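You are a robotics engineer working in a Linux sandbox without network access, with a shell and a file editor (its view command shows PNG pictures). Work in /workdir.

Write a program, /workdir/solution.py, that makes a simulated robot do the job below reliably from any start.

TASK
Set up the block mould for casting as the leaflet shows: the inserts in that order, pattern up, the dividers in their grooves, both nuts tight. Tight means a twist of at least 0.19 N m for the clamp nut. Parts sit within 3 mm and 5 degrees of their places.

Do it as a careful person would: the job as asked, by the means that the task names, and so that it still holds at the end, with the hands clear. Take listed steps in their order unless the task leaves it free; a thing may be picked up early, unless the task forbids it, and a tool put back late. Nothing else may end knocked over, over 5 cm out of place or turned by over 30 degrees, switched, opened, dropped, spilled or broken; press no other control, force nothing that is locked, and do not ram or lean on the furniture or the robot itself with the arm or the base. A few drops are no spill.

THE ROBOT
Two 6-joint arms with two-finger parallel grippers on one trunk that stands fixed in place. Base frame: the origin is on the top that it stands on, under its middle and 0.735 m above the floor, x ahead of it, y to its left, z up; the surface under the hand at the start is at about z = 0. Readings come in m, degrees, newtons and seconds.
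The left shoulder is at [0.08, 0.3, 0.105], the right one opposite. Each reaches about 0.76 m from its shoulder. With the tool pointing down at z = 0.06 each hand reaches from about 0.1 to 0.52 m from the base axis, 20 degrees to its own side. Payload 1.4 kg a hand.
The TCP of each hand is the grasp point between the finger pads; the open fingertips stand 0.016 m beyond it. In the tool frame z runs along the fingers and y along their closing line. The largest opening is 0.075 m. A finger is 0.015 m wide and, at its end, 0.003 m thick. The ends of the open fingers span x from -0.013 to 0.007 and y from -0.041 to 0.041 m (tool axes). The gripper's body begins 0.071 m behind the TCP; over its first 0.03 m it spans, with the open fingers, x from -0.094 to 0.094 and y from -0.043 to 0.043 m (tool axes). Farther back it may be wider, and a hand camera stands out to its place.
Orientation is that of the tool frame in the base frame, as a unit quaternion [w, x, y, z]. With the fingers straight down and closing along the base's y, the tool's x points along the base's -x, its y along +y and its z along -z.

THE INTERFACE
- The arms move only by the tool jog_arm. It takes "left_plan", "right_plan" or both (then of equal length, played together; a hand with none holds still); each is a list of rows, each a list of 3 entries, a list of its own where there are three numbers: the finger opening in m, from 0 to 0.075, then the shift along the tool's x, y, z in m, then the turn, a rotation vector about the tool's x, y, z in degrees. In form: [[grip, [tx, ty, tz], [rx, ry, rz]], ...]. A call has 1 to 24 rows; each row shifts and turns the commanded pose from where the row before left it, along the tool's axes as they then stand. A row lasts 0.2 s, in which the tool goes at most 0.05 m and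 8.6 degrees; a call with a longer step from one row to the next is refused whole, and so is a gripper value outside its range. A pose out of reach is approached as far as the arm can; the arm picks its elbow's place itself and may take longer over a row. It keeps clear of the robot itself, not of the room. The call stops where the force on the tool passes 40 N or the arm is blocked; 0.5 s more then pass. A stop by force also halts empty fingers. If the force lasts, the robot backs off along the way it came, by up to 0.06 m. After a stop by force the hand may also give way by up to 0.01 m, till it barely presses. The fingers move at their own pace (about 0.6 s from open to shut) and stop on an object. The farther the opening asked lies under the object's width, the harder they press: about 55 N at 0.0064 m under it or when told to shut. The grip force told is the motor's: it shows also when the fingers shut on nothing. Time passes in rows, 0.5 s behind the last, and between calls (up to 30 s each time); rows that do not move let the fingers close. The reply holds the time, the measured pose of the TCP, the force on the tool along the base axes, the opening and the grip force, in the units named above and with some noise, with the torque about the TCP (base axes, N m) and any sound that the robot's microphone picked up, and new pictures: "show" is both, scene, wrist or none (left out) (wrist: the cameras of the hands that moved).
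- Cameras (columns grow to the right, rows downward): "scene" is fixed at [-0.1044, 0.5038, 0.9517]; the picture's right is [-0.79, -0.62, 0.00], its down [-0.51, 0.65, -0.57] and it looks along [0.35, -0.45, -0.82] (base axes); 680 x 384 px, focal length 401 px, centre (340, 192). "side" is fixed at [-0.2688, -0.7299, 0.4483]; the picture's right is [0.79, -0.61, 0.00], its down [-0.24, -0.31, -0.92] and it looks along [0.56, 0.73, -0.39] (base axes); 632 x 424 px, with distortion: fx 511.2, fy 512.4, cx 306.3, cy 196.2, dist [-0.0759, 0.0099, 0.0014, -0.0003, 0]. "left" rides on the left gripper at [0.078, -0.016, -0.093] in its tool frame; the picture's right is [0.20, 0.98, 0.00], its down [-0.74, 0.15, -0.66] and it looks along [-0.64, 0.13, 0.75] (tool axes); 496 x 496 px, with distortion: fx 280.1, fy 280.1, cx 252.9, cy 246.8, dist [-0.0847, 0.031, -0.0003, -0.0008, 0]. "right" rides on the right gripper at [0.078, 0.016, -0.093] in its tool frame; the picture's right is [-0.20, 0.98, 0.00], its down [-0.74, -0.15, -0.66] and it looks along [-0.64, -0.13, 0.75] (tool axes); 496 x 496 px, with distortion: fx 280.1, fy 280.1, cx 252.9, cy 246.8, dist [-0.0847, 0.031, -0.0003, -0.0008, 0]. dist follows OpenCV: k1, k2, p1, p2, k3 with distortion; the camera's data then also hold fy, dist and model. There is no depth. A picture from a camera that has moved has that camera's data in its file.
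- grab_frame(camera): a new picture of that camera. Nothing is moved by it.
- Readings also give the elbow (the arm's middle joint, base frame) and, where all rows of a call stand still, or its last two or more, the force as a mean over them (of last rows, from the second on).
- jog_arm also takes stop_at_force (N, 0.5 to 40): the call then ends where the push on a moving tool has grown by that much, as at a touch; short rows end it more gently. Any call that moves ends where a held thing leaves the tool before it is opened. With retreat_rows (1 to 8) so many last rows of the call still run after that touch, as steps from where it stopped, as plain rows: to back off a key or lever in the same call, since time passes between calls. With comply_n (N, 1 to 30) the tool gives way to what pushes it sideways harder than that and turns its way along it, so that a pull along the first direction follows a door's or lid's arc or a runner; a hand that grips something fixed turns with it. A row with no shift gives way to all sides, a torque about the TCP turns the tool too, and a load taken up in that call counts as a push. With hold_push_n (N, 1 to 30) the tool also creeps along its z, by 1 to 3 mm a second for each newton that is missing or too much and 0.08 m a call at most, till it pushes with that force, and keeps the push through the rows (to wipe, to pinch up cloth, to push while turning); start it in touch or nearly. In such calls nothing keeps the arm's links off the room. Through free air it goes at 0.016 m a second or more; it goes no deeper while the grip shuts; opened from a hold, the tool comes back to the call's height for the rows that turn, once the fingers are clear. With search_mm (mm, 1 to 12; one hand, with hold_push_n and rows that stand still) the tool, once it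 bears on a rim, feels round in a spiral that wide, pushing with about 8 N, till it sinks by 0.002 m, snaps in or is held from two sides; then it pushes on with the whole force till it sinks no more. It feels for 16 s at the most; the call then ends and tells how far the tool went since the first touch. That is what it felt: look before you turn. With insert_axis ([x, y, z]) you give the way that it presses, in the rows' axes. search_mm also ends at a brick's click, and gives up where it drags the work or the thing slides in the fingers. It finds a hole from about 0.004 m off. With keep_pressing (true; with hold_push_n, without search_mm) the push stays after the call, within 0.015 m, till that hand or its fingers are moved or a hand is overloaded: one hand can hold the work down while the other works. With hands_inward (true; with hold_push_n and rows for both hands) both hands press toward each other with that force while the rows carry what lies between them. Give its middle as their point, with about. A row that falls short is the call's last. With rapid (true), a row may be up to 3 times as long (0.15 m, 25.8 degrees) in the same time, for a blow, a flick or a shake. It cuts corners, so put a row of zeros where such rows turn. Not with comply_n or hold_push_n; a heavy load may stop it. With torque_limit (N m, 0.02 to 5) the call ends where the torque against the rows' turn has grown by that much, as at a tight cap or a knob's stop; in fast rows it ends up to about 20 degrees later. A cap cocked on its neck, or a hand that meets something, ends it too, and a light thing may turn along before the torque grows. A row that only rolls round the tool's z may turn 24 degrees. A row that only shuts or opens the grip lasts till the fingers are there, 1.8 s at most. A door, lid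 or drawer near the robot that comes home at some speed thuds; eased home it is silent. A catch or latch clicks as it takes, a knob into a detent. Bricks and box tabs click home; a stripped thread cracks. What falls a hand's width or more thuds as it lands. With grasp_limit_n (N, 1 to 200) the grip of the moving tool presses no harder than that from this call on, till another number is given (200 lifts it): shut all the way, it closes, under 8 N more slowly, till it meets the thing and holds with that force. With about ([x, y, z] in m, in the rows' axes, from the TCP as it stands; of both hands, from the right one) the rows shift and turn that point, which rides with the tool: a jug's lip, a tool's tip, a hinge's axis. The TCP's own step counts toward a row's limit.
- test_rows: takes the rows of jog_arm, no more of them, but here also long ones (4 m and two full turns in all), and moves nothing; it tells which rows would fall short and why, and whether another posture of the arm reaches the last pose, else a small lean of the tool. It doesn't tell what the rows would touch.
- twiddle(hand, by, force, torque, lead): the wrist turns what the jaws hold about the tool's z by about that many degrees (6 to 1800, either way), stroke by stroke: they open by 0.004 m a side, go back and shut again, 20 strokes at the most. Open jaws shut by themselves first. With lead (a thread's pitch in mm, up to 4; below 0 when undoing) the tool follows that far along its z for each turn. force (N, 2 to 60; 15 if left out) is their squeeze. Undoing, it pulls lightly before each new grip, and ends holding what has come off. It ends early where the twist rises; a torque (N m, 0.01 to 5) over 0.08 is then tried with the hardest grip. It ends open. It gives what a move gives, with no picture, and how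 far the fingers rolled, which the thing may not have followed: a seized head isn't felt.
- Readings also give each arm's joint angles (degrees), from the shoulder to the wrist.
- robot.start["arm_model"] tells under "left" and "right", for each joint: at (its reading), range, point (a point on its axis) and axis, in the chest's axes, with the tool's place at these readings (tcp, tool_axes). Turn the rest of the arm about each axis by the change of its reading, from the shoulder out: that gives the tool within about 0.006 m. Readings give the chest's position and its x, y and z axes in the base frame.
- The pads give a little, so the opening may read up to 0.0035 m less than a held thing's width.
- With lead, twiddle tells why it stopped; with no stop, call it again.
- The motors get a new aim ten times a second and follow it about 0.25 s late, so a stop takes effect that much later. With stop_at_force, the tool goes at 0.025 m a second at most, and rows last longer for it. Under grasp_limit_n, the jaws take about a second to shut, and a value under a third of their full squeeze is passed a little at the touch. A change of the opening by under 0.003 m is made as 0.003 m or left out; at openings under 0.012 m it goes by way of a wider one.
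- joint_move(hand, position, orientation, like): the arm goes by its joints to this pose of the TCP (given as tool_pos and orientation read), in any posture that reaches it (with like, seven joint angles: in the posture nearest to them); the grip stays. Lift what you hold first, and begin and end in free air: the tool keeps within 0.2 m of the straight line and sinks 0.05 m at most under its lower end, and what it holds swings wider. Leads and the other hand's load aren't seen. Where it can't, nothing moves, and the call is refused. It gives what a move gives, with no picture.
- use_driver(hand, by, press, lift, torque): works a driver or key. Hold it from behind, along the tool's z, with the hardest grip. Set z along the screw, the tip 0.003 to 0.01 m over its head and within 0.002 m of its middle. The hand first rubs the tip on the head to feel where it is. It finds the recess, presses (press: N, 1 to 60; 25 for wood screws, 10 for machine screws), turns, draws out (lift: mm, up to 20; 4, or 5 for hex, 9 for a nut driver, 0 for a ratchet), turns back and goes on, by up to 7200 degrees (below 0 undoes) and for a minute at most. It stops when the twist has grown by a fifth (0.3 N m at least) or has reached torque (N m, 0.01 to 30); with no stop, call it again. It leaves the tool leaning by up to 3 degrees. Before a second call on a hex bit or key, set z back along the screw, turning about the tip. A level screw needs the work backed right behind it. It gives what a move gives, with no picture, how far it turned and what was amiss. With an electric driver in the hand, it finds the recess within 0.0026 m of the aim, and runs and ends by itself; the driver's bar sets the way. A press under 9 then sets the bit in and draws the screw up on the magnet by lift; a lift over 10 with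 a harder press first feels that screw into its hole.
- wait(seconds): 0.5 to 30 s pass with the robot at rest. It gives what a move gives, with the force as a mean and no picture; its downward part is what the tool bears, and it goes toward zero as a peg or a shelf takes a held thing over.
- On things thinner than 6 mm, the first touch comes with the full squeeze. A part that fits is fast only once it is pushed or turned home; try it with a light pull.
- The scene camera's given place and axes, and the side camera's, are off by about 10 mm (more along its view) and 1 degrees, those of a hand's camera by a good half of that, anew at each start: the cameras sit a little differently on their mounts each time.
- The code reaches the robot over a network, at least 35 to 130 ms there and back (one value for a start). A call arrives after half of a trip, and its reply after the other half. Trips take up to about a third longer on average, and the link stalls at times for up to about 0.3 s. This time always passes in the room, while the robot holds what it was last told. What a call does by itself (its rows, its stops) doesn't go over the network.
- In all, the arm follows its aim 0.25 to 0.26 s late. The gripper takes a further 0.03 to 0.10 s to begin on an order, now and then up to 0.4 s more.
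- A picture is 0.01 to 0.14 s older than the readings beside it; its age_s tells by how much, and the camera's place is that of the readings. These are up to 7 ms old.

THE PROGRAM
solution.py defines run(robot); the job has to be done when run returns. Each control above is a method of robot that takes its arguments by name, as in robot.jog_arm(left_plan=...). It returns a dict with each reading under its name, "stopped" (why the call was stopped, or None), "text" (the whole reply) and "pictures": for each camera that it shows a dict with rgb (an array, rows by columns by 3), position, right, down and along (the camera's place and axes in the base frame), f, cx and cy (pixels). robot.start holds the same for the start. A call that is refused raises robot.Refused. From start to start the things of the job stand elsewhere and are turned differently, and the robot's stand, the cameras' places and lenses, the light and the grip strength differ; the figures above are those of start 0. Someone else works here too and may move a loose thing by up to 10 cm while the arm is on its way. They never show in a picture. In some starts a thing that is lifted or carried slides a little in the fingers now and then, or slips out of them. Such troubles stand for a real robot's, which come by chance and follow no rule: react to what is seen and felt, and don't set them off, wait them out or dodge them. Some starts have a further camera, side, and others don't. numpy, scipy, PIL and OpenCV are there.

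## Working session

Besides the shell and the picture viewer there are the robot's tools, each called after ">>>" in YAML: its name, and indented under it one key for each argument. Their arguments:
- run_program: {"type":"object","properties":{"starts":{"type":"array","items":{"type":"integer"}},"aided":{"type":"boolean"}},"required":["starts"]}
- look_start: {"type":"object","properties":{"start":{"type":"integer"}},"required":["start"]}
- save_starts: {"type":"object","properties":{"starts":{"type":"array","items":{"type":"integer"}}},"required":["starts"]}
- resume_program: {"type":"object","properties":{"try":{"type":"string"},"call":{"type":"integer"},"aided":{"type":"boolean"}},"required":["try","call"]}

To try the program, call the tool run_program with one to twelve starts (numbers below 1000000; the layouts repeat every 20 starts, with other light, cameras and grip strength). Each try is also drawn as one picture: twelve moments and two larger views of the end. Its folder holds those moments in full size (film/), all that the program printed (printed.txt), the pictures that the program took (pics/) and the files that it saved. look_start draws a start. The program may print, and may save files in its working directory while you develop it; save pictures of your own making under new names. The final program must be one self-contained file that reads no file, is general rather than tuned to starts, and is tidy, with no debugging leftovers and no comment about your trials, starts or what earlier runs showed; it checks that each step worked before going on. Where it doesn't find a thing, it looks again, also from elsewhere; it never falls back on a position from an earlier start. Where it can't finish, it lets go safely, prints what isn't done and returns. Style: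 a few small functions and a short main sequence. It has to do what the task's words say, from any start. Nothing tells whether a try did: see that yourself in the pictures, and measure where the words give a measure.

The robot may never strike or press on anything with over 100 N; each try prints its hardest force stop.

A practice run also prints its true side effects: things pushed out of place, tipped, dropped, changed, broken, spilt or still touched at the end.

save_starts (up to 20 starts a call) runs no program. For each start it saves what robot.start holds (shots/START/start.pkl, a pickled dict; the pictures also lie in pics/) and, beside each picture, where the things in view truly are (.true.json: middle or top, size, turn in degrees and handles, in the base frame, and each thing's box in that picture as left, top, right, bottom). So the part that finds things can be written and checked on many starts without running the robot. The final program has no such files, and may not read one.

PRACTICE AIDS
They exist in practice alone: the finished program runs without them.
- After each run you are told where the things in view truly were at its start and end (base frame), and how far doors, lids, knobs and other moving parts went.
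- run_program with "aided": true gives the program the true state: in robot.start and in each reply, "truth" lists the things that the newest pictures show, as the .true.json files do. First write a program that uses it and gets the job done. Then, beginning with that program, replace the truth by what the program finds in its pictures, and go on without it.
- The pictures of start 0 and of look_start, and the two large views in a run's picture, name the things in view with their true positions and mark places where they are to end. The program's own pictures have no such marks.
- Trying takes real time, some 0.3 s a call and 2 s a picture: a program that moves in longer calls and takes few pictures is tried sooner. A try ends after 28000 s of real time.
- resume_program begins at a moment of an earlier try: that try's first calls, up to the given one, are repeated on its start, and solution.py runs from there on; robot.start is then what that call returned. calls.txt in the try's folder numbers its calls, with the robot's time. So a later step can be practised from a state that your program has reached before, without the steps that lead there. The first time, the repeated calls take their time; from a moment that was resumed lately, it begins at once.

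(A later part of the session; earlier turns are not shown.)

>>> run_program:
  starts: [52,46,47,24,42,60,61,63,65,68,69,70]
  aided: true

```text
start 52: the program ran to its end; ended at 1303 s after 729 calls; force stops 0; side effects: none; picture: runs/031_start52/film.png
truly, at the start (base frame, m): flower insert middle [0.216, 0.362, 0.018], turned -37.0 degrees; pyramid insert middle [0.207, 0.279, 0.016], turned -11.0 degrees; ring insert middle [0.192, 0.189, 0.014], turned 137.0 degrees; grooved rail middle [0.378, 0.376, 0.029], turned 100.0 degrees; clamp bar middle [0.43, -0.34, 0.021], turned -91.0 degrees; grooved rail middle [0.568, 0.246, 0.029], turned 22.0 degrees; clamp bar middle [0.49, -0.34, 0.021], turned -89.0 degrees; divider middle [0.31, -0.255, 0.029], turned -90.0 degrees; divider middle [0.31, -0.3, 0.029], turned -90.0 degrees; divider middle [0.31, -0.345, 0.029], turned -90.0 degrees; divider middle [0.31, -0.39, 0.029], turned -90.0 degrees; clamp nut middle [0.282, -0.151, 0.017], turned -95.0 degrees; clamp nut middle [0.364, -0.499, 0.011], turned 59.0 degrees; block mould work board middle [0.4, -0.04, 0.011], turned -90.0 degrees; mould base middle [0.38, -0.04, 0.045], turned -90.0 degrees; leaflet middle [0.7, -0.057, 0.133], turned -92.0 degrees
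truly, at the end (base frame, m): flower insert middle [0.214, 0.362, 0.017], turned -37.0 degrees; pyramid insert middle [0.206, 0.279, 0.015], turned -9.0 degrees; ring insert middle [0.191, 0.189, 0.014], turned 137.0 degrees; grooved rail middle [0.417, -0.04, 0.042], turned 90.0 degrees; clamp bar middle [0.43, -0.34, 0.021], turned -91.0 degrees; grooved rail middle [0.344, -0.039, 0.042], turned -90.0 degrees; clamp bar middle [0.49, -0.34, 0.021], turned -89.0 degrees; divider middle [0.31, -0.255, 0.029], turned -90.0 degrees; divider middle [0.31, -0.3, 0.029], turned -90.0 degrees; divider middle [0.31, -0.345, 0.029], turned -90.0 degrees; divider middle [0.31, -0.39, 0.029], turned -90.0 degrees; clamp nut middle [0.418, -0.04, 0.084], turned -96.0 degrees; clamp nut middle [0.517, -0.075, 0.017], turned -34.0 degrees; block mould work board middle [0.4, -0.04, 0.011], turned -90.0 degrees; mould base middle [0.38, -0.04, 0.045], turned -90.0 degrees; leaflet middle [0.7, -0.057, 0.133], turned -92.0 degrees
ok rail 222
ok rail 302
ok nut 1109
EXC

start 46: the program ran to its end; ended at 649 s after 349 calls; force stops 0; side effects: none; picture: runs/031_start46/film.png
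truly, at the start (base frame, m): flower insert middle [0.263, 0.05, 0.019], turned 117.0 degrees; pyramid insert middle [0.127, 0.111, 0.01], turned -106.0 degrees; ring insert middle [0.217, 0.312, 0.018], turned 162.0 degrees; grooved rail middle [0.558, 0.231, 0.029], turned -95.0 degrees; clamp bar middle [0.43, -0.39, 0.021], turned -91.0 degrees; grooved rail middle [0.488, 0.155, 0.029], turned 88.0 degrees; clamp bar middle [0.49, -0.39, 0.021], turned -89.0 degrees; divider middle [0.31, -0.305, 0.029], turned -90.0 degrees; divider middle [0.31, -0.35, 0.029], turned -90.0 degrees; divider middle [0.31, -0.395, 0.029], turned -90.0 degrees; divider middle [0.31, -0.44, 0.029], turned -90.0 degrees; clamp nut middle [0.306, -0.257, 0.017], turned 5.0 degrees; clamp nut middle [0.367, -0.339, 0.017], turned -97.0 degrees; block mould work board middle [0.4, -0.09, 0.011], turned -90.0 degrees; mould base middle [0.38, -0.09, 0.045], turned -90.0 degrees; leaflet middle [0.698, -0.129, 0.133], turned -89.0 degrees
truly, at the end (base frame, m): flower insert middle [0.263, 0.05, 0.019], turned 117.0 degrees; pyramid insert middle [0.127, 0.111, 0.01], turned -106.0 degrees; ring insert middle [0.216, 0.312, 0.018], turned 163.0 degrees; grooved rail middle [0.417, -0.09, 0.042], turned 90.0 degrees; clamp bar middle [0.43, -0.39, 0.021], turned -91.0 degrees; grooved rail middle [0.344, -0.091, 0.042], turned -90.0 degrees; clamp bar middle [0.49, -0.39, 0.021], turned -89.0 degrees; divider middle [0.31, -0.305, 0.029], turned -90.0 degrees; divider middle [0.31, -0.35, 0.029], turned -90.0 degrees; divider middle [0.31, -0.395, 0.029], turned -90.0 degrees; divider middle [0.381, -0.007, 0.042], turned -90.0 degrees; clamp nut middle [0.342, -0.09, 0.084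], turned -132.0 degrees; clamp nut middle [0.418, -0.09, 0.084], turned -38.0 degrees
ok rail 280
ok rail 414
ok nut 473
ok nut 542
ok divider 644

start 47: the program ran to its end; ended at 704 s after 386 calls; force stops 0; side effects: none; picture: runs/031_start47/film.png
truly, at the start (base frame, m): flower insert middle [0.228, 0.5, 0.019], turned 36.0 degrees; pyramid insert middle [0.167, 0.325, 0.018], turned 155.0 degrees; ring insert middle [0.199, 0.125, 0.019], turned 173.0 degrees; grooved rail middle [0.333, 0.451, 0.029], turned -104.0 degrees; clamp bar middle [0.38, -0.14, 0.021], turned -91.0 degrees; grooved rail middle [0.498, 0.492, 0.029], turned 90.0 degrees; clamp bar middle [0.44, -0.14, 0.021], turned -89.0 degrees; divider middle [0.26, -0.055, 0.029], turned -90.0 degrees; divider middle [0.26, -0.1, 0.029], turned -90.0 degrees; divider middle [0.26, -0.145, 0.029], turned -90.0 degrees; divider middle [0.26, -0.19, 0.029], turned -90.0 degrees; clamp nut middle [0.092, 0.04, 0.008], turned -4.0 degrees; clamp nut middle [0.399, -0.302, 0.011], turned 177.0 degrees; mould base middle [0.33, 0.16, 0.045], turned -90.0 degrees; block mould work board middle [0.35, 0.16, 0.011], turned -90.0 degrees; leaflet middle [0.648, 0.065, 0.133], turned -89.0 degrees
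truly, at the end (base frame, m): flower insert middle [0.228, 0.5, 0.019], turned 36.0 degrees; pyramid insert middle [0.166, 0.325, 0.018], turned 156.0 degrees; ring insert middle [0.199, 0.125, 0.019], turned 173.0 degrees; grooved rail middle [0.367, 0.16, 0.042], turned 90.0 degrees; clamp bar middle [0.38, -0.14, 0.021], turned -91.0 degrees; grooved rail middle [0.293, 0.16, 0.042], turned -90.0 degrees; clamp bar middle [0.44, -0.14, 0.021], turned -89.0 degrees; divider middle [0.26, -0.055, 0.029], turned -90.0 degrees; divider middle [0.331, 0.106, 0.047], turned -89.0 degrees; divider middle [0.331, 0.244, 0.042], turned -91.0 degrees; divider middle [0.26, -0.19, 0.029], turned -90.0 degrees; clamp nut middle [0.368, 0.16, 0.084], turned 112.0 degrees; clamp nut middle [0.292, 0.16, 0.084], turned -53.0 degrees; mould base middle [0.33, 0.16, 0.045], turned -90.0 degrees; block mould work board middle [0.35, 0.16, 0.011], turned -90.0 degrees
ok rail 215
ok rail 359
ok nut 463
ok nut 596
ok divider 701

start 24: the program ran to its end; ended at 622 s after 354 calls; force stops 0; side effects: none; picture: runs/031_start24/film.png
truly, at the start (base frame, m): flower insert middle [0.215, 0.085, 0.017], turned 64.0 degrees; pyramid insert middle [0.27, 0.285, 0.019], turned 101.0 degrees; ring insert middle [0.308, 0.15, 0.019], turned -151.0 degrees; grooved rail middle [0.409, 0.276, 0.029], turned 81.0 degrees; clamp bar middle [0.43, -0.39, 0.021], turned -91.0 degrees; grooved rail middle [0.51, 0.222, 0.029], turned 76.0 degrees; clamp bar middle [0.49, -0.39, 0.021], turned -89.0 degrees; divider middle [0.31, -0.305, 0.029], turned -90.0 degrees; divider middle [0.31, -0.35, 0.029], turned -90.0 degrees; divider middle [0.31, -0.395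, 0.029], turned -90.0 degrees; divider middle [0.31, -0.44, 0.029], turned -90.0 degrees; clamp nut middle [0.186, -0.466, 0.008], turned -102.0 degrees; clamp nut middle [0.579, -0.393, 0.017], turned -4.0 degrees; mould base middle [0.38, -0.09, 0.045], turned -90.0 degrees; block mould work board middle [0.4, -0.09, 0.011], turned -90.0 degrees
truly, at the end (base frame, m): flower insert middle [0.214, 0.085, 0.017], turned 65.0 degrees; pyramid insert middle [0.27, 0.285, 0.019], turned 101.0 degrees; ring insert middle [0.308, 0.15, 0.019], turned -151.0 degrees; grooved rail middle [0.416, -0.09, 0.042], turned 90.0 degrees; clamp bar middle [0.43, -0.39, 0.021], turned -91.0 degrees; grooved rail middle [0.344, -0.09, 0.042], turned -90.0 degrees; clamp bar middle [0.49, -0.39, 0.021], turned -89.0 degrees; divider middle [0.381, -0.006, 0.042], turned -90.0 degrees; divider middle [0.31, -0.35, 0.029], turned -90.0 degrees; divider middle [0.31, -0.395, 0.029], turned -90.0 degrees; divider middle [0.415, -0.167, 0.082], turned -91.0 degrees; clamp nut middle [0.342, -0.09, 0.084], turned 157.0 degrees; clamp nut middle [0.418, -0.09, 0.084], turned 15.0 degrees
ok rail 259
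ok rail 387
ok nut 462
ok nut 517
ok divider 616

start 42: the program ran to its end; ended at 762 s after 448 calls; force stops 0; side effects: none; picture: runs/031_start42/film.png
truly, at the start (base frame, m): flower insert middle [0.163, 0.191, 0.01], turned -86.0 degrees; pyramid insert middle [0.227, 0.343, 0.019], turned -43.0 degrees; ring insert middle [0.216, 0.429, 0.018], turned -146.0 degrees; grooved rail middle [0.405, 0.275, 0.029], turned -104.0 degrees; clamp bar middle [0.43, -0.29, 0.021], turned -91.0 degrees; grooved rail middle [0.561, 0.309, 0.029], turned -101.0 degrees; clamp bar middle [0.49, -0.29, 0.021], turned -89.0 degrees; divider middle [0.31, -0.205, 0.029], turned -90.0 degrees; divider middle [0.31, -0.25, 0.029], turned -90.0 degrees; divider middle [0.31, -0.295, 0.029], turned -90.0 degrees; divider middle [0.31, -0.34, 0.029], turned -90.0 degrees; clamp nut middle [0.222, -0.371, 0.017], turned -88.0 degrees; clamp nut middle [0.342, -0.4, 0.017], turned -90.0 degrees; mould base middle [0.38, 0.01, 0.045], turned -90.0 degrees; block mould work board middle [0.4, 0.01, 0.011], turned -90.0 degrees; leaflet middle [0.705, 0.01, 0.133], turned -90.0 degrees
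truly, at the end (base frame, m): flower insert middle [0.163, 0.191, 0.01], turned -86.0 degrees; pyramid insert middle [0.227, 0.343, 0.019], turned -43.0 degrees; ring insert middle [0.215, 0.429, 0.018], turned -147.0 degrees; grooved rail middle [0.417, 0.01, 0.042], turned 90.0 degrees; clamp bar middle [0.43, -0.29, 0.021], turned -91.0 degrees; grooved rail middle [0.343, 0.009, 0.042], turned -90.0 degrees; clamp bar middle [0.49, -0.29, 0.021], turned -89.0 degrees; divider middle [0.374, -0.063, 0.071], turned -90.0 degrees; divider middle [0.381, 0.094, 0.042], turned -90.0 degrees; divider middle [0.31, -0.295, 0.029], turned -90.0 degrees; divider middle [0.31, -0.34, 0.029], turned -90.0 degrees; clamp nut middle [0.342, 0.01, 0.084], turned -25.0 degrees; clamp nut middle [0.418, 0.01, 0.084], turned -24.0 degrees
ok rail 426
ok rail 495
ok nut 583
ok nut 661
ok divider 756

start 60: the program ran to its end; ended at 692 s after 435 calls; force stops 0; side effects: none; picture: runs/031_start60/film.png
truly, at the start (base frame, m): flower insert middle [0.171, 0.205, 0.019], turned -82.0 degrees; pyramid insert middle [0.162, 0.373, 0.017], turned 146.0 degrees; ring insert middle [0.15, -0.075, 0.014], turned 90.0 degrees; grooved rail middle [0.341, 0.423, 0.029], turned -85.0 degrees; clamp bar middle [0.38, -0.29, 0.021], turned -91.0 degrees; grooved rail middle [0.506, 0.352, 0.029], turned 165.0 degrees; clamp bar middle [0.44, -0.29, 0.021], turned -89.0 degrees; divider middle [0.26, -0.205, 0.029], turned -90.0 degrees; divider middle [0.26, -0.25, 0.029], turned -90.0 degrees; divider middle [0.26, -0.295, 0.029], turned -90.0 degrees; divider middle [0.26, -0.34, 0.029], turned -90.0 degrees; clamp nut middle [0.16, -0.415, 0.01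], turned 81.0 degrees; clamp nut middle [0.355, -0.449, 0.011], turned -164.0 degrees; mould base middle [0.33, 0.01, 0.045], turned -90.0 degrees; block mould work board middle [0.35, 0.01, 0.011], turned -90.0 degrees; leaflet middle [0.653, -0.005, 0.133], turned -90.0 degrees
truly, at the end (base frame, m): flower insert middle [0.171, 0.205, 0.019], turned -82.0 degrees; pyramid insert middle [0.161, 0.373, 0.017], turned 147.0 degrees; ring insert middle [0.149, -0.075, 0.014], turned 90.0 degrees; grooved rail middle [0.294, 0.009, 0.042], turned -90.0 degrees; clamp bar middle [0.38, -0.29, 0.021], turned -91.0 degrees; grooved rail middle [0.367, 0.009, 0.042], turned 90.0 degrees; clamp bar middle [0.44, -0.29, 0.021], turned -89.0 degrees; divider middle [0.333, -0.053, 0.047], turned -90.0 degrees; divider middle [0.26, -0.25, 0.029], turned -90.0 degrees; divider middle [0.26, -0.295, 0.029], turned -90.0 degrees; divider middle [0.329, 0.094, 0.042], turned -90.0 degrees; clamp nut middle [0.292, 0.01, 0.084], turned 138.0 degrees; clamp nut middle [0.368, 0.01, 0.084], turned -34.0 degrees
ok rail 224
ok rail 310
ok nut 451
ok nut 604
ok divider 686

start 61: the program ran to its end; ended at 613 s after 319 calls; force stops 0; side effects: none; picture: runs/031_start61/film.png
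truly, at the start (base frame, m): flower insert middle [0.246, 0.635, 0.019], turned -19.0 degrees; pyramid insert middle [0.142, 0.534, 0.01], turned -73.0 degrees; ring insert middle [0.264, 0.25, 0.019], turned 15.0 degrees; grooved rail middle [0.544, 0.554, 0.029], turned -98.0 degrees; clamp bar middle [0.43, -0.09, 0.021], turned -91.0 degrees; grooved rail middle [0.385, 0.502, 0.029], turned 86.0 degrees; clamp bar middle [0.49, -0.09, 0.021], turned -89.0 degrees; divider middle [0.31, -0.005, 0.029], turned -90.0 degrees; divider middle [0.31, -0.05, 0.029], turned -90.0 degrees; divider middle [0.31, -0.095, 0.029], turned -90.0 degrees; divider middle [0.31, -0.14, 0.029], turned -90.0 degrees; clamp nut middle [0.242, -0.176, 0.017], turned -152.0 degrees; clamp nut middle [0.342, -0.238, 0.017], turned 124.0 degrees; mould base middle [0.38, 0.21, 0.045], turned -90.0 degrees; block mould work board middle [0.4, 0.21, 0.011], turned -90.0 degrees; leaflet middle [0.701, 0.168, 0.133], turned -87.0 degrees
truly, at the end (base frame, m): flower insert middle [0.246, 0.635, 0.019], turned -19.0 degrees; pyramid insert middle [0.142, 0.534, 0.01], turned -73.0 degrees; ring insert middle [0.264, 0.25, 0.019], turned 15.0 degrees; grooved rail middle [0.416, 0.211, 0.042], turned 90.0 degrees; clamp bar middle [0.43, -0.09, 0.021], turned -91.0 degrees; grooved rail middle [0.343, 0.21, 0.042], turned -90.0 degrees; clamp bar middle [0.49, -0.09, 0.021], turned -89.0 degrees; divider middle [0.344, 0.049, 0.029], turned -90.0 degrees; divider middle [0.379, 0.295, 0.042], turned -90.0 degrees; divider middle [0.31, -0.095, 0.029], turned -90.0 degrees; divider middle [0.31, -0.14, 0.029], turned -90.0 degrees; clamp nut middle [0.342, 0.21, 0.084], turned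 -113.0 degrees; clamp nut middle [0.418, 0.21, 0.084], turned -172.0 degrees; mould base middle [0.38, 0.21, 0.045], turned -90.0 degrees; block mould work board middle [0.4, 0.21, 0.011], turned -90.0 degrees
ok rail 240
ok rail 315
ok nut 435
ok nut 528
ok divider 610

start 63: the program ran to its end; ended at 534 s after 305 calls; force stops 0; side effects: none; picture: runs/031_start63/film.png
truly, at the start (base frame, m): flower insert middle [0.131, 0.177, 0.01], turned -26.0 degrees; pyramid insert middle [0.234, 0.391, 0.019], turned -180.0 degrees; ring insert middle [0.276, 0.141, 0.019], turned 105.0 degrees; grooved rail middle [0.343, 0.376, 0.029], turned 104.0 degrees; clamp bar middle [0.38, -0.34, 0.021], turned -91.0 degrees; grooved rail middle [0.46, 0.246, 0.029], turned 69.0 degrees; clamp bar middle [0.44, -0.34, 0.021], turned -89.0 degrees; divider middle [0.26, -0.255, 0.029], turned -90.0 degrees; divider middle [0.26, -0.3, 0.029], turned -90.0 degrees; divider middle [0.26, -0.345, 0.029], turned -90.0 degrees; divider middle [0.26, -0.39, 0.029], turned -90.0 degrees; clamp nut middle [0.173, -0.476, 0.017], turned 123.0 degrees; clamp nut middle [0.325, -0.298, 0.017], turned 123.0 degrees; block mould work board middle [0.35, -0.04, 0.011], turned -90.0 degrees; mould base middle [0.33, -0.04, 0.045], turned -90.0 degrees; leaflet middle [0.654, -0.066, 0.133], turned -87.0 degrees
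truly, at the end (base frame, m): flower insert middle [0.131, 0.177, 0.01], turned -26.0 degrees; pyramid insert middle [0.234, 0.391, 0.019], turned -180.0 degrees; ring insert middle [0.276, 0.141, 0.019], turned 105.0 degrees; grooved rail middle [0.366, -0.04, 0.042], turned 90.0 degrees; clamp bar middle [0.38, -0.34, 0.021], turned -91.0 degrees; grooved rail middle [0.293, -0.04, 0.042], turned -90.0 degrees; clamp bar middle [0.44, -0.34, 0.021], turned -89.0 degrees; divider middle [0.331, 0.045, 0.042], turned -90.0 degrees; divider middle [0.26, -0.3, 0.029], turned -90.0 degrees; divider middle [0.26, -0.345, 0.029], turned -90.0 degrees; divider middle [0.333, -0.317, 0.029], turned -90.0 degrees; clamp nut middle [0.292, -0.04, 0.084], turned 171.0 degrees; clamp nut middle [0.368, -0.04, 0.084], turned -157.0 degrees
ok rail 221
ok rail 304
ok nut 373
ok nut 446
ok divider 528

start 65: the program ran to its end; ended at 610 s after 324 calls; force stops 0; side effects: none; picture: runs/031_start65/film.png
truly, at the start (base frame, m): flower insert middle [0.241, 0.232, 0.019], turned 75.0 degrees; pyramid insert middle [0.15, 0.445, 0.015], turned -107.0 degrees; ring insert middle [0.175, 0.365, 0.019], turned 163.0 degrees; grooved rail middle [0.346, 0.474, 0.029], turned -64.0 degrees; clamp bar middle [0.38, -0.24, 0.021], turned -91.0 degrees; grooved rail middle [0.506, 0.304, 0.029], turned 102.0 degrees; clamp bar middle [0.44, -0.24, 0.021], turned -89.0 degrees; divider middle [0.26, -0.155, 0.029], turned -90.0 degrees; divider middle [0.26, -0.2, 0.029], turned -90.0 degrees; divider middle [0.26, -0.245, 0.029], turned -90.0 degrees; divider middle [0.26, -0.29, 0.029], turned -90.0 degrees; clamp nut middle [0.289, -0.124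, 0.017], turned 176.0 degrees; clamp nut middle [0.49, -0.308, 0.017], turned -38.0 degrees; mould base middle [0.33, 0.06, 0.045], turned -90.0 degrees; block mould work board middle [0.35, 0.06, 0.011], turned -90.0 degrees; leaflet middle [0.655, 0.06, 0.133], turned -90.0 degrees
truly, at the end (base frame, m): flower insert middle [0.241, 0.232, 0.019], turned 75.0 degrees; pyramid insert middle [0.15, 0.445, 0.015], turned -106.0 degrees; ring insert middle [0.175, 0.365, 0.019], turned 163.0 degrees; grooved rail middle [0.293, 0.061, 0.042], turned -90.0 degrees; clamp bar middle [0.38, -0.24, 0.021], turned -91.0 degrees; grooved rail middle [0.366, 0.06, 0.042], turned 90.0 degrees; clamp bar middle [0.44, -0.24, 0.021], turned -89.0 degrees; divider middle [0.331, 0.145, 0.042], turned -91.0 degrees; divider middle [0.26, -0.2, 0.029], turned -90.0 degrees; divider middle [0.26, -0.245, 0.029], turned -90.0 degrees; divider middle [0.26, -0.29, 0.029], turned -90.0 degrees; clamp nut middle [0.368, 0.06, 0.084], turned -111.0 degrees; clamp nut middle [0.292, 0.06, 0.084], turned 67.0 degrees
ok rail 232
ok rail 301
ok nut 374
ok nut 427
ok divider 604

start 68: the program ran to its end; ended at 1304 s after 712 calls; force stops 0; side effects: none; picture: runs/031_start68/film.png
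truly, at the start (base frame, m): flower insert middle [0.277, 0.255, 0.019], turned -13.0 degrees; pyramid insert middle [0.197, 0.481, 0.019], turned 20.0 degrees; ring insert middle [0.207, 0.036, 0.019], turned -93.0 degrees; grooved rail middle [0.352, 0.355, 0.029], turned -89.0 degrees; clamp bar middle [0.38, -0.24, 0.021], turned -91.0 degrees; grooved rail middle [0.448, 0.345, 0.029], turned -79.0 degrees; clamp bar middle [0.44, -0.24, 0.021], turned -89.0 degrees; divider middle [0.26, -0.155, 0.029], turned -90.0 degrees; divider middle [0.26, -0.2, 0.029], turned -90.0 degrees; divider middle [0.26, -0.245, 0.029], turned -90.0 degrees; divider middle [0.26, -0.29, 0.029], turned -90.0 degrees; clamp nut middle [0.146, -0.357, 0.013], turned -99.0 degrees; clamp nut middle [0.39, -0.4, 0.01], turned -10.0 degrees; mould base middle [0.33, 0.06, 0.045], turned -90.0 degrees; block mould work board middle [0.35, 0.06, 0.011], turned -90.0 degrees; leaflet middle [0.656, 0.045, 0.133], turned -90.0 degrees
truly, at the end (base frame, m): flower insert middle [0.277, 0.255, 0.019], turned -13.0 degrees; pyramid insert middle [0.197, 0.481, 0.019], turned 20.0 degrees; ring insert middle [0.207, 0.036, 0.019], turned -93.0 degrees; grooved rail middle [0.467, 0.238, 0.02], turned -91.0 degrees; clamp bar middle [0.38, -0.24, 0.021], turned -91.0 degrees; grooved rail middle [0.367, 0.06, 0.042], turned 90.0 degrees; clamp bar middle [0.44, -0.24, 0.021], turned -89.0 degrees; divider middle [0.26, -0.155, 0.029], turned -90.0 degrees; divider middle [0.26, -0.2, 0.029], turned -90.0 degrees; divider middle [0.26, -0.245, 0.029], turned -90.0 degrees; divider middle [0.26, -0.29, 0.029], turned -90.0 degrees; clamp nut middle [0.209, 0.115, 0.017], turned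 113.0 degrees; clamp nut middle [0.368, 0.06, 0.084], turned 112.0 degrees; mould base middle [0.33, 0.06, 0.045], turned -90.0 degrees; block mould work board middle [0.35, 0.06, 0.011], turned -90.0 degrees; back plate middle [0.255, 0.06, -0.197], turned -90.0 degrees
ok rail 314
FAIL rail the rail could not be placed
ok nut 1059
EXC

start 69: the program ran to its end; ended at 1304 s after 726 calls; force stops 0; side effects: none; picture: runs/031_start69/film.png
truly, at the start (base frame, m): flower insert middle [0.224, 0.365, 0.019], turned 9.0 degrees; pyramid insert middle [0.221, 0.477, 0.019], turned -32.0 degrees; ring insert middle [0.209, 0.243, 0.016], turned -169.0 degrees; grooved rail middle [0.425, 0.399, 0.029], turned -94.0 degrees; clamp bar middle [0.43, -0.24, 0.021], turned -91.0 degrees; grooved rail middle [0.567, 0.343, 0.029], turned -23.0 degrees; clamp bar middle [0.49, -0.24, 0.021], turned -89.0 degrees; divider middle [0.31, -0.155, 0.029], turned -90.0 degrees; divider middle [0.31, -0.2, 0.029], turned -90.0 degrees; divider middle [0.31, -0.245, 0.029], turned -90.0 degrees; divider middle [0.31, -0.29, 0.029], turned -90.0 degrees; clamp nut middle [0.221, -0.4, 0.01], turned 97.0 degrees; clamp nut middle [0.381, -0.331, 0.017], turned 138.0 degrees; mould base middle [0.38, 0.06, 0.045], turned -90.0 degrees; block mould work board middle [0.4, 0.06, 0.011], turned -90.0 degrees; leaflet middle [0.705, 0.06, 0.133], turned -90.0 degrees
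truly, at the end (base frame, m): flower insert middle [0.224, 0.365, 0.019], turned 9.0 degrees; pyramid insert middle [0.221, 0.477, 0.019], turned -31.0 degrees; ring insert middle [0.208, 0.243, 0.016], turned -170.0 degrees; grooved rail middle [0.417, 0.06, 0.042], turned 90.0 degrees; clamp bar middle [0.43, -0.24, 0.021], turned -91.0 degrees; grooved rail middle [0.344, 0.061, 0.042], turned -90.0 degrees; clamp bar middle [0.49, -0.24, 0.021], turned -89.0 degrees; divider middle [0.31, -0.155, 0.029], turned -90.0 degrees; divider middle [0.31, -0.2, 0.029], turned -90.0 degrees; divider middle [0.31, -0.245, 0.029], turned -90.0 degrees; divider middle [0.31, -0.29, 0.029], turned -90.0 degrees; clamp nut middle [0.418, 0.06, 0.084], turned -132.0 degrees; clamp nut middle [0.375, 0.074, 0.029], turned -170.0 degrees; mould base middle [0.38, 0.06, 0.045], turned -90.0 degrees; block mould work board middle [0.4, 0.06, 0.011], turned -90.0 degrees; leaflet middle [0.705, 0.06, 0.133], turned -90.0 degrees
ok rail 218
ok rail 298
ok nut 549
EXC

start 70: the program ran to its end; ended at 1300 s after 651 calls; force stops 0; side effects: mould divider1 is still touched; picture: runs/031_start70/film.png
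truly, at the start (base frame, m): flower insert middle [0.272, 0.506, 0.019], turned 50.0 degrees; pyramid insert middle [0.177, 0.547, 0.019], turned 117.0 degrees; ring insert middle [0.212, 0.037, 0.019], turned 41.0 degrees; grooved rail middle [0.352, 0.405, 0.029], turned -89.0 degrees; clamp bar middle [0.38, -0.19, 0.021], turned -91.0 degrees; grooved rail middle [0.411, 0.372, 0.029], turned 94.0 degrees; clamp bar middle [0.44, -0.19, 0.021], turned -89.0 degrees; divider middle [0.26, -0.105, 0.029], turned -90.0 degrees; divider middle [0.26, -0.15, 0.029], turned -90.0 degrees; divider middle [0.26, -0.195, 0.029], turned -90.0 degrees; divider middle [0.26, -0.24, 0.029], turned -90.0 degrees; clamp nut middle [0.206, -0.278, 0.017], turned -95.0 degrees; clamp nut middle [0.377, -0.334, 0.017], turned -54.0 degrees; mould base middle [0.33, 0.11, 0.045], turned -90.0 degrees; block mould work board middle [0.35, 0.11, 0.011], turned -90.0 degrees; leaflet middle [0.652, 0.069, 0.133], turned -89.0 degrees
truly, at the end (base frame, m): flower insert middle [0.272, 0.506, 0.019], turned 50.0 degrees; pyramid insert middle [0.177, 0.547, 0.019], turned 117.0 degrees; ring insert middle [0.175, 0.039, 0.019], turned 37.0 degrees; grooved rail middle [0.346, 0.118, 0.042], turned 86.0 degrees; clamp bar middle [0.38, -0.19, 0.021], turned -91.0 degrees; grooved rail middle [0.275, 0.123, 0.042], turned -94.0 degrees; clamp bar middle [0.44, -0.19, 0.021], turned -89.0 degrees; divider middle [0.306, 0.198, 0.098], turned -94.0 degrees; divider middle [0.26, -0.195, 0.029], turned -90.0 degrees; divider middle [0.26, -0.24, 0.029], turned -90.0 degrees; clamp nut middle [0.272, 0.124, 0.084], turned 158.0 degrees; clamp nut middle [0.348, 0.119, 0.084],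 turned -100.0 degrees; mould base middle [0.31, 0.121, 0.045], turned -94.0 degrees; block mould work board middle [0.35, 0.11, 0.011], turned -90.0 degrees; leaflet middle [0.652, 0.069, 0.133], turned -89.0 degrees
ok rail 217
ok rail 297
ok nut 921
ok nut 1005
EXC
```

```bash
cd /workdir; cat lg.sh; for s in 52 46 47 24 42 60; do echo "== $s"; grep -E '^ *(felt|nut |RETRY nut|TROUBLE|RESULT nut|CHECKPOINT|DROPPED)' runs/031_start$s/log.txt | cut -c1-170 | head -50; done
```

```text
#!/bin/bash
# lg.sh run from-regex grep-regex lines
sed -n "/${2:-PLAN}/,\$p" runs/$1/log.txt | grep -E "${3:-.}" | sed -E 's/ +/ /g; s/\[ /\[/g; s/ \]/\]/g; s/([0-9]\.[0-9])[0-9]+( |\]|$)/\1\2/g; s/ \+- .*//' | cut -c1-${W:-130} | head -${4:-60}
== 52
CHECKPOINT 0 ready call 59 t 111.1
DROPPED rail 143.1
TROUBLE dev drop TRUE [ -3.   -3.4 -49. ] tilt 0 dyaw 1.9
CHECKPOINT 4 rail call 117 t 222.4
CHECKPOINT 5 rail call 157 t 302.4
  felt 0.7 -1.1 [ 0.8   0.51 -0.29] TRUE [ 1.   0.4 -0.5] tilt 1
  nut [ 4.03  3.33 12.2 ] TRUE [ 1.1  1.  -0.7] tilt 3 TRUE [ 5.   4.  11.5] tilt 3
RETRY nut TRUE [ 5.   4.  11.5] tilt 3
  felt 0.8 -1.3 [ 0.8   0.51 -0.29] TRUE [ 0.8  0.5 -0.5] tilt 2
  nut [7.45 5.22 7.56] TRUE [ 1.5  0.3 -0.1] tilt 3 TRUE [9.  5.  7.5] tilt 3
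RESULT nut v65 0.06 0.09 proud -1.6 [-0.2  -0.75 -1.86  0.71  0.81  0.  ] TRUE [ 59.  17. -67.] tilt 180
TROUBLE the nut is not in its place TRUE [ 58.6  17.8 -65.1] tilt 180
RESULT nut v68 0.23 0.26 proud 3.5 [ 0.44 -0.26  3.21  0.4   1.04 -0.  ] TRUE [ 59.  17. -67.] tilt 180
TROUBLE the nut is not where it was TRUE [ 10.2 -11.1   4.7] tilt 180
  felt 1.5 -2.1 [ 0.72  0.46 -0.52] TRUE [ 5.9  3.4 -0.5] tilt 178
  nut [ 2.34  1.06 12.  ] TRUE [ 5.8  3.2 -0.5] tilt 179 TRUE [ 8.   4.  11.5] tilt 179
RETRY nut TRUE [ 8.   4.  11.5] tilt 179
  felt 1.6 -2.3 [ 0.72  0.46 -0.52] TRUE [ 6.2  3.4 -0.5] tilt 179
  nut [ 4.92  3.01 11.94] TRUE [ 6.2  3.4 -0.4] tilt 179 TRUE [11.   6.  11.5] tilt 179
RETRY nut TRUE [11.   6.  11.5] tilt 179
  felt 1.6 -2.3 [ 0.72  0.46 -0.5 ] TRUE [ 6.3  3.2 -0.5] tilt 179
  nut [-0.46 -0.96 12.08] TRUE [ 5.7  3.1 -0.6] tilt 178 TRUE [ 5.   2.  11.5] tilt 178
RETRY nut TRUE [ 5.   2.  11.5] tilt 178
  felt 1.5 -2.2 [ 0.72  0.46 -0.5 ] TRUE [ 5.4  3.  -0.5] tilt 179
  nut [ 3.74  2.   12.11] TRUE [ 5.4  3.4 -0.6] tilt 178 TRUE [ 9.   5.  11.5] tilt 178
RETRY nut TRUE [ 9.   5.  11.5] tilt 178
  felt -0.5 0.7 [ 0.72  0.46 -0.51] TRUE [3.1 1.5 1.5] tilt 178
  nut [7.95 5.71 9.86] TRUE [3.1 1.9 1.7] tilt 179 TRUE [11.   7.  11.5] tilt 179
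RETRY nut TRUE [11.   7.  11.5] tilt 179
  felt 1.8 -2.5 [ 0.72  0.46 -0.51] TRUE [ 5.8  3.5 -0.5] tilt 178
  nut [-0.5  -0.31 11.96] TRUE [ 5.8  3.5 -0.5] tilt 179 TRUE [ 5.   3.  11.5] tilt 179
RETRY nut TRUE [ 5.   3.  11.5] tilt 179
TROUBLE the nut does not go in TRUE [4.  2.1 0.9] tilt 178
TROUBLE the fingers met something TRUE [0.2 0.8 7. ] tilt 180
TROUBLE the nut is not where it was TRUE [1.8 2.4 3. ] tilt 180
TROUBLE the nut is not where it was TRUE [ 0.7 -1.2 -0.9] tilt 180
TROUBLE a pose is out of reach TRUE [-4.2  4.5 -0.9] tilt 180
TROUBLE the fingers met something TRUE [0.3 0.3 3.8] tilt 180
TROUBLE the way is not clear TRUE [ -4.9  -1.1 -10. ] tilt 180
  felt 0.4 -0.5 [ 0.67  0.43 -0.6 ] TRUE [ 1.2  1.2 -0.5] tilt 4
  nut [-0.87 -0.43  6.98] TRUE [ 0.9  0.4 -0.5] tilt 0 TRUE [0.  0.  6.5] tilt 0
RESULT nut v196 0.74 0.74 proud -0.8 [ 0.03 -0.19 -0.89 -0.32 -0.35  0.  ] TRUE [ 0.  0. -0.] tilt 0
CHECKPOINT 12 nut call 612 t 1109.1
TROUBLE the fingers met something TRUE [ 0.4 -2.4  6.4] tilt 180
TROUBLE the nut is not where it was TRUE [-19.7  -0.7   7.1] tilt 180
== 46
CHECKPOINT 0 ready call 59 t 108.4
DROPPED rail 139.7
TROUBLE dev drop TRUE [  3.9   2.9 -40.7] tilt 0 dyaw 3.3
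CHECKPOINT 4 rail call 142 t 280.1
TROUBLE the rail cannot be reached TRUE [-24.2  -8.4   7.4] tilt 0 dyaw 9.4
CHECKPOINT 5 rail call 214 t 414.2
  felt 1.5 -2.0 [ 0.73  0.37 -0.57] TRUE [ 0.8  0.8 -0.5] tilt 2
  nut [-0.95 -0.49  7.03] TRUE [ 1.   0.6 -0.5] tilt 0 TRUE [0.  0.  6.5] tilt 0
RESULT nut v64 0.69 0.74 proud -0.4 [ 0.02  0.13 -0.92 -1.99  1.23 -0.  ] TRUE [ 0.  0. -0.] tilt 0
CHECKPOINT 12 nut call 250 t 472.8
  felt 1.8 -2.0 [-0.46  0.51 -0.72] TRUE [-0.3  0.4 -0.5] tilt 3
  nut [ 0.52 -0.47  7.22] TRUE [-0.4  0.5 -0.7] tilt 0 TRUE [0.  0.  6.5] tilt 0
RESULT nut v76 0.65 0.74 proud -1.2 [-0.15  0.27 -1.68  0.48 -2.12 -0.  ] TRUE [ 0.  0. -0.] tilt 0
CHECKPOINT 13 nut call 289 t 542.5
DROPPED divider 565.4
TROUBLE dev drop TRUE [ -3.1   0.2 -79.5] tilt 0 dyaw -0.2
CHECKPOINT 6 divider call 347 t 643.6
== 47
CHECKPOINT 0 ready call 59 t 107.5
DROPPED rail 130.7
TROUBLE dev drop TRUE [  0.5  -4.3 -47.9] tilt 0 dyaw 0.9
CHECKPOINT 4 rail call 116 t 215.0
TROUBLE the way is not clear TRUE [  1.7  -2.6 -97.8] tilt 0 dyaw 0.1
TROUBLE the way is not clear TRUE [  2.2  -3.5 -97. ] tilt 0 dyaw 0.0
CHECKPOINT 5 rail call 194 t 358.8
  felt 1.1 -1.7 [ 0.63 -0.72 -0.28] TRUE [ 0.3 -0.8 -0.5] tilt 2
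  nut [-0.42  0.49  6.91] TRUE [ 0.5 -0.5 -0.4] tilt 0 TRUE [-0.   0.   6.5] tilt 0
RESULT nut v67 0.66 0.78 proud -0.3 [-0.16 -0.1  -0.74 -1.55  0.84  0.  ] TRUE [-0.  0. -0.] tilt 0
CHECKPOINT 12 nut call 245 t 462.9
  felt 0.9 -1.3 [ 0.5   0.74 -0.43] TRUE [ 1.1  1.2 -0.5] tilt 3
  nut [ 1.58  3.4  12.43] TRUE [ 0.8  0.8 -0.9] tilt 4 TRUE [ 2.   4.  11.5] tilt 4
RETRY nut TRUE [ 2.   4.  11.5] tilt 4
  felt 0.9 -1.3 [ 0.5   0.74 -0.44] TRUE [ 0.4  1.1 -0.5] tilt 2
  nut [ 3.42  7.28 13.02] TRUE [ 1.2  1.8 -1.5] tilt 6 TRUE [ 4.   9.  11.5] tilt 6
RETRY nut TRUE [ 4.   9.  11.5] tilt 6
  felt 0.7 -1.1 [ 0.48  0.71 -0.5 ] TRUE [ 1.   1.1 -0.5] tilt 1
  nut [-0.64 -1.24  6.84] TRUE [ 0.6  1.4 -0.3] tilt 0 TRUE [0.  0.  6.5] tilt 0
RESULT nut v94 0.44 0.52 proud -0.2 [-0.23 -0.43 -0.69  0.18  2.16  0.  ] TRUE [ 0.  0. -0.] tilt 0
CHECKPOINT 13 nut call 325 t 596.1
DROPPED divider 629.6
TROUBLE dev drop TRUE [-23.4  -3.7 -74.9] tilt 90 dyaw 0.1
CHECKPOINT 6 divider call 385 t 700.9
== 24
CHECKPOINT 0 ready call 60 t 110.2
DROPPED rail 170.2
TROUBLE dev drop TRUE [  8.8  -1.7 -51.4] tilt 0 dyaw -1.1
CHECKPOINT 4 rail call 142 t 259.4
TROUBLE a pose is out of reach TRUE [-0.4  1.2  1.6] tilt 6 dyaw -0.3
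CHECKPOINT 5 rail call 207 t 386.9
  felt 3.0 -4.6 [ 0.81  0.43 -0.37] TRUE [-0.1 -0.9 -0.5] tilt 3
  nut [0.75 0.82 7.22] TRUE [-0.7 -0.8 -0.7] tilt 0 TRUE [-0.   0.   6.5] tilt 0
RESULT nut v65 0.65 0.73 proud 0.0 [ 0.4  -0.4  -0.5  -1.81 -1.29 -0.  ] TRUE [-0.  0. -0.] tilt 0
CHECKPOINT 12 nut call 248 t 462.5
  felt 2.3 -2.5 [-0.49  0.31 -0.8 ] TRUE [-0.6  0.3 -0.5] tilt 3
  nut [ 0.4 -0.5  7. ] TRUE [-0.3  0.5 -0.5] tilt 0 TRUE [0.  0.  6.5] tilt 0
RESULT nut v76 0.59 0.69 proud -0.9 [ 0.65  0.18 -1.35  1.86  0.62  0.  ] TRUE [ 0.  0. -0.] tilt 0
CHECKPOINT 13 nut call 290 t 517.4
DROPPED divider 533.2
TROUBLE dev drop TRUE [ -5.2   1.2 -39. ] tilt 0 dyaw -0.9
CHECKPOINT 6 divider call 352 t 616.3
== 42
CHECKPOINT 0 ready call 152 t 221.0
TROUBLE the rail is not where it was TRUE [25.2  8.5  1.1] tilt 0 dyaw -1.6
DROPPED rail 322.0
TROUBLE dev drop TRUE [ -3.1  -1.7 -47.7] tilt 0 dyaw -0.1
CHECKPOINT 4 rail call 257 t 425.5
CHECKPOINT 5 rail call 294 t 495.3
  felt 0.9 -1.2 [ 0.56  0.6  -0.55] TRUE [ 1.1  1.5 -0.5] tilt 2
  nut [-0.69 -1.08  6.84] TRUE [ 0.8  1.1 -0.3] tilt 0 TRUE [-0.   0.   6.5] tilt 0
RESULT nut v107 0.72 0.74 proud -0.9 [ 0.18  0.02 -1.29 -1.3  -1.05 -0.  ] TRUE [-0.  0. -0.] tilt 0
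CHECKPOINT 12 nut call 340 t 583.0
  felt 0.1 -0.1 [ 0.55  0.59 -0.59] TRUE [ 1.1  1.1 -0.5] tilt 3
  nut [-1.16 -0.99  7.26] TRUE [ 1.2  1.  -0.8] tilt 0 TRUE [ 0.  -0.   6.5] tilt 0
RESULT nut v119 0.59 0.61 proud -0.9 [-0.12 -0.34 -1.17 -1.41 -0.4  -0.  ] TRUE [ 0. -0. -0.] tilt 0
CHECKPOINT 13 nut call 386 t 661.4
DROPPED divider 674.2
TROUBLE dev drop TRUE [-14.3  -1.7 -80.1] tilt 138 dyaw -1.0
CHECKPOINT 6 divider call 446 t 755.7
== 60
CHECKPOINT 0 ready call 61 t 113.2
DROPPED rail 135.7
TROUBLE dev drop TRUE [ -4.4   1.9 -48.9] tilt 0 dyaw 0.7
CHECKPOINT 4 rail call 123 t 223.5
CHECKPOINT 5 rail call 167 t 310.2
  felt 1.2 -1.6 [ 0.6   0.57 -0.52] TRUE [ 0.9  1.  -0.5] tilt 3
  nut [ 1.09  2.73 12.28] TRUE [ 1.1  0.4 -0.8] tilt 4 TRUE [ 2.   3.  11.5] tilt 4
RETRY nut TRUE [ 2.   3.  11.5] tilt 4
  felt 0.8 -1.2 [ 0.6   0.56 -0.52] TRUE [ 1.4  1.3 -0.5] tilt 2
  nut [ 0.59  2.54 12.29] TRUE [ 1.6  0.6 -0.8] tilt 3 TRUE [ 2.   3.  11.5] tilt 3
RETRY nut TRUE [ 2.   3.  11.5] tilt 3
  felt 1.0 -1.5 [ 0.61  0.57 -0.52] TRUE [ 1.6  1.1 -0.5] tilt 3
  nut [-0.96 -0.72  7.04] TRUE [ 1.   0.9 -0.5] tilt 0 TRUE [-0.  -0.   6.5] tilt 0
RESULT nut v75 0.73 0.80 proud -0.3 [-0.33  0.02 -0.81  0.34  2.34 -0.  ] TRUE [-0. -0. -0.] tilt 0
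CHECKPOINT 12 nut call 249 t 451.4
TROUBLE the fingers met something TRUE [4.9 5.1 3.4] tilt 14
TROUBLE the fingers met something TRUE [2.4 6.6 5.8] tilt 14
TROUBLE the nut is not where it was TRUE [6.4 3.7 0.9] tilt 14
  felt 0.5 -0.7 [ 0.41  0.65 -0.6 ] TRUE [ 0.3  1.  -0.5] tilt 3
  nut [-0.61 -0.62  6.9 ] TRUE [ 0.6  0.7 -0.4] tilt 0 TRUE [0.  0.  6.5] tilt 0
RESULT nut v97 0.42 0.47 proud -0.4 [ 0.67  0.29 -0.73  1.19 -1.11  0.  ] TRUE [ 0.  0. -0.] tilt 0
CHECKPOINT 13 nut call 376 t 604.5
DROPPED divider 617.8
TROUBLE dev drop TRUE [   2.2    1.5 -105.9] tilt 90 dyaw -0.1
CHECKPOINT 6 divider call 433 t 685.7
```

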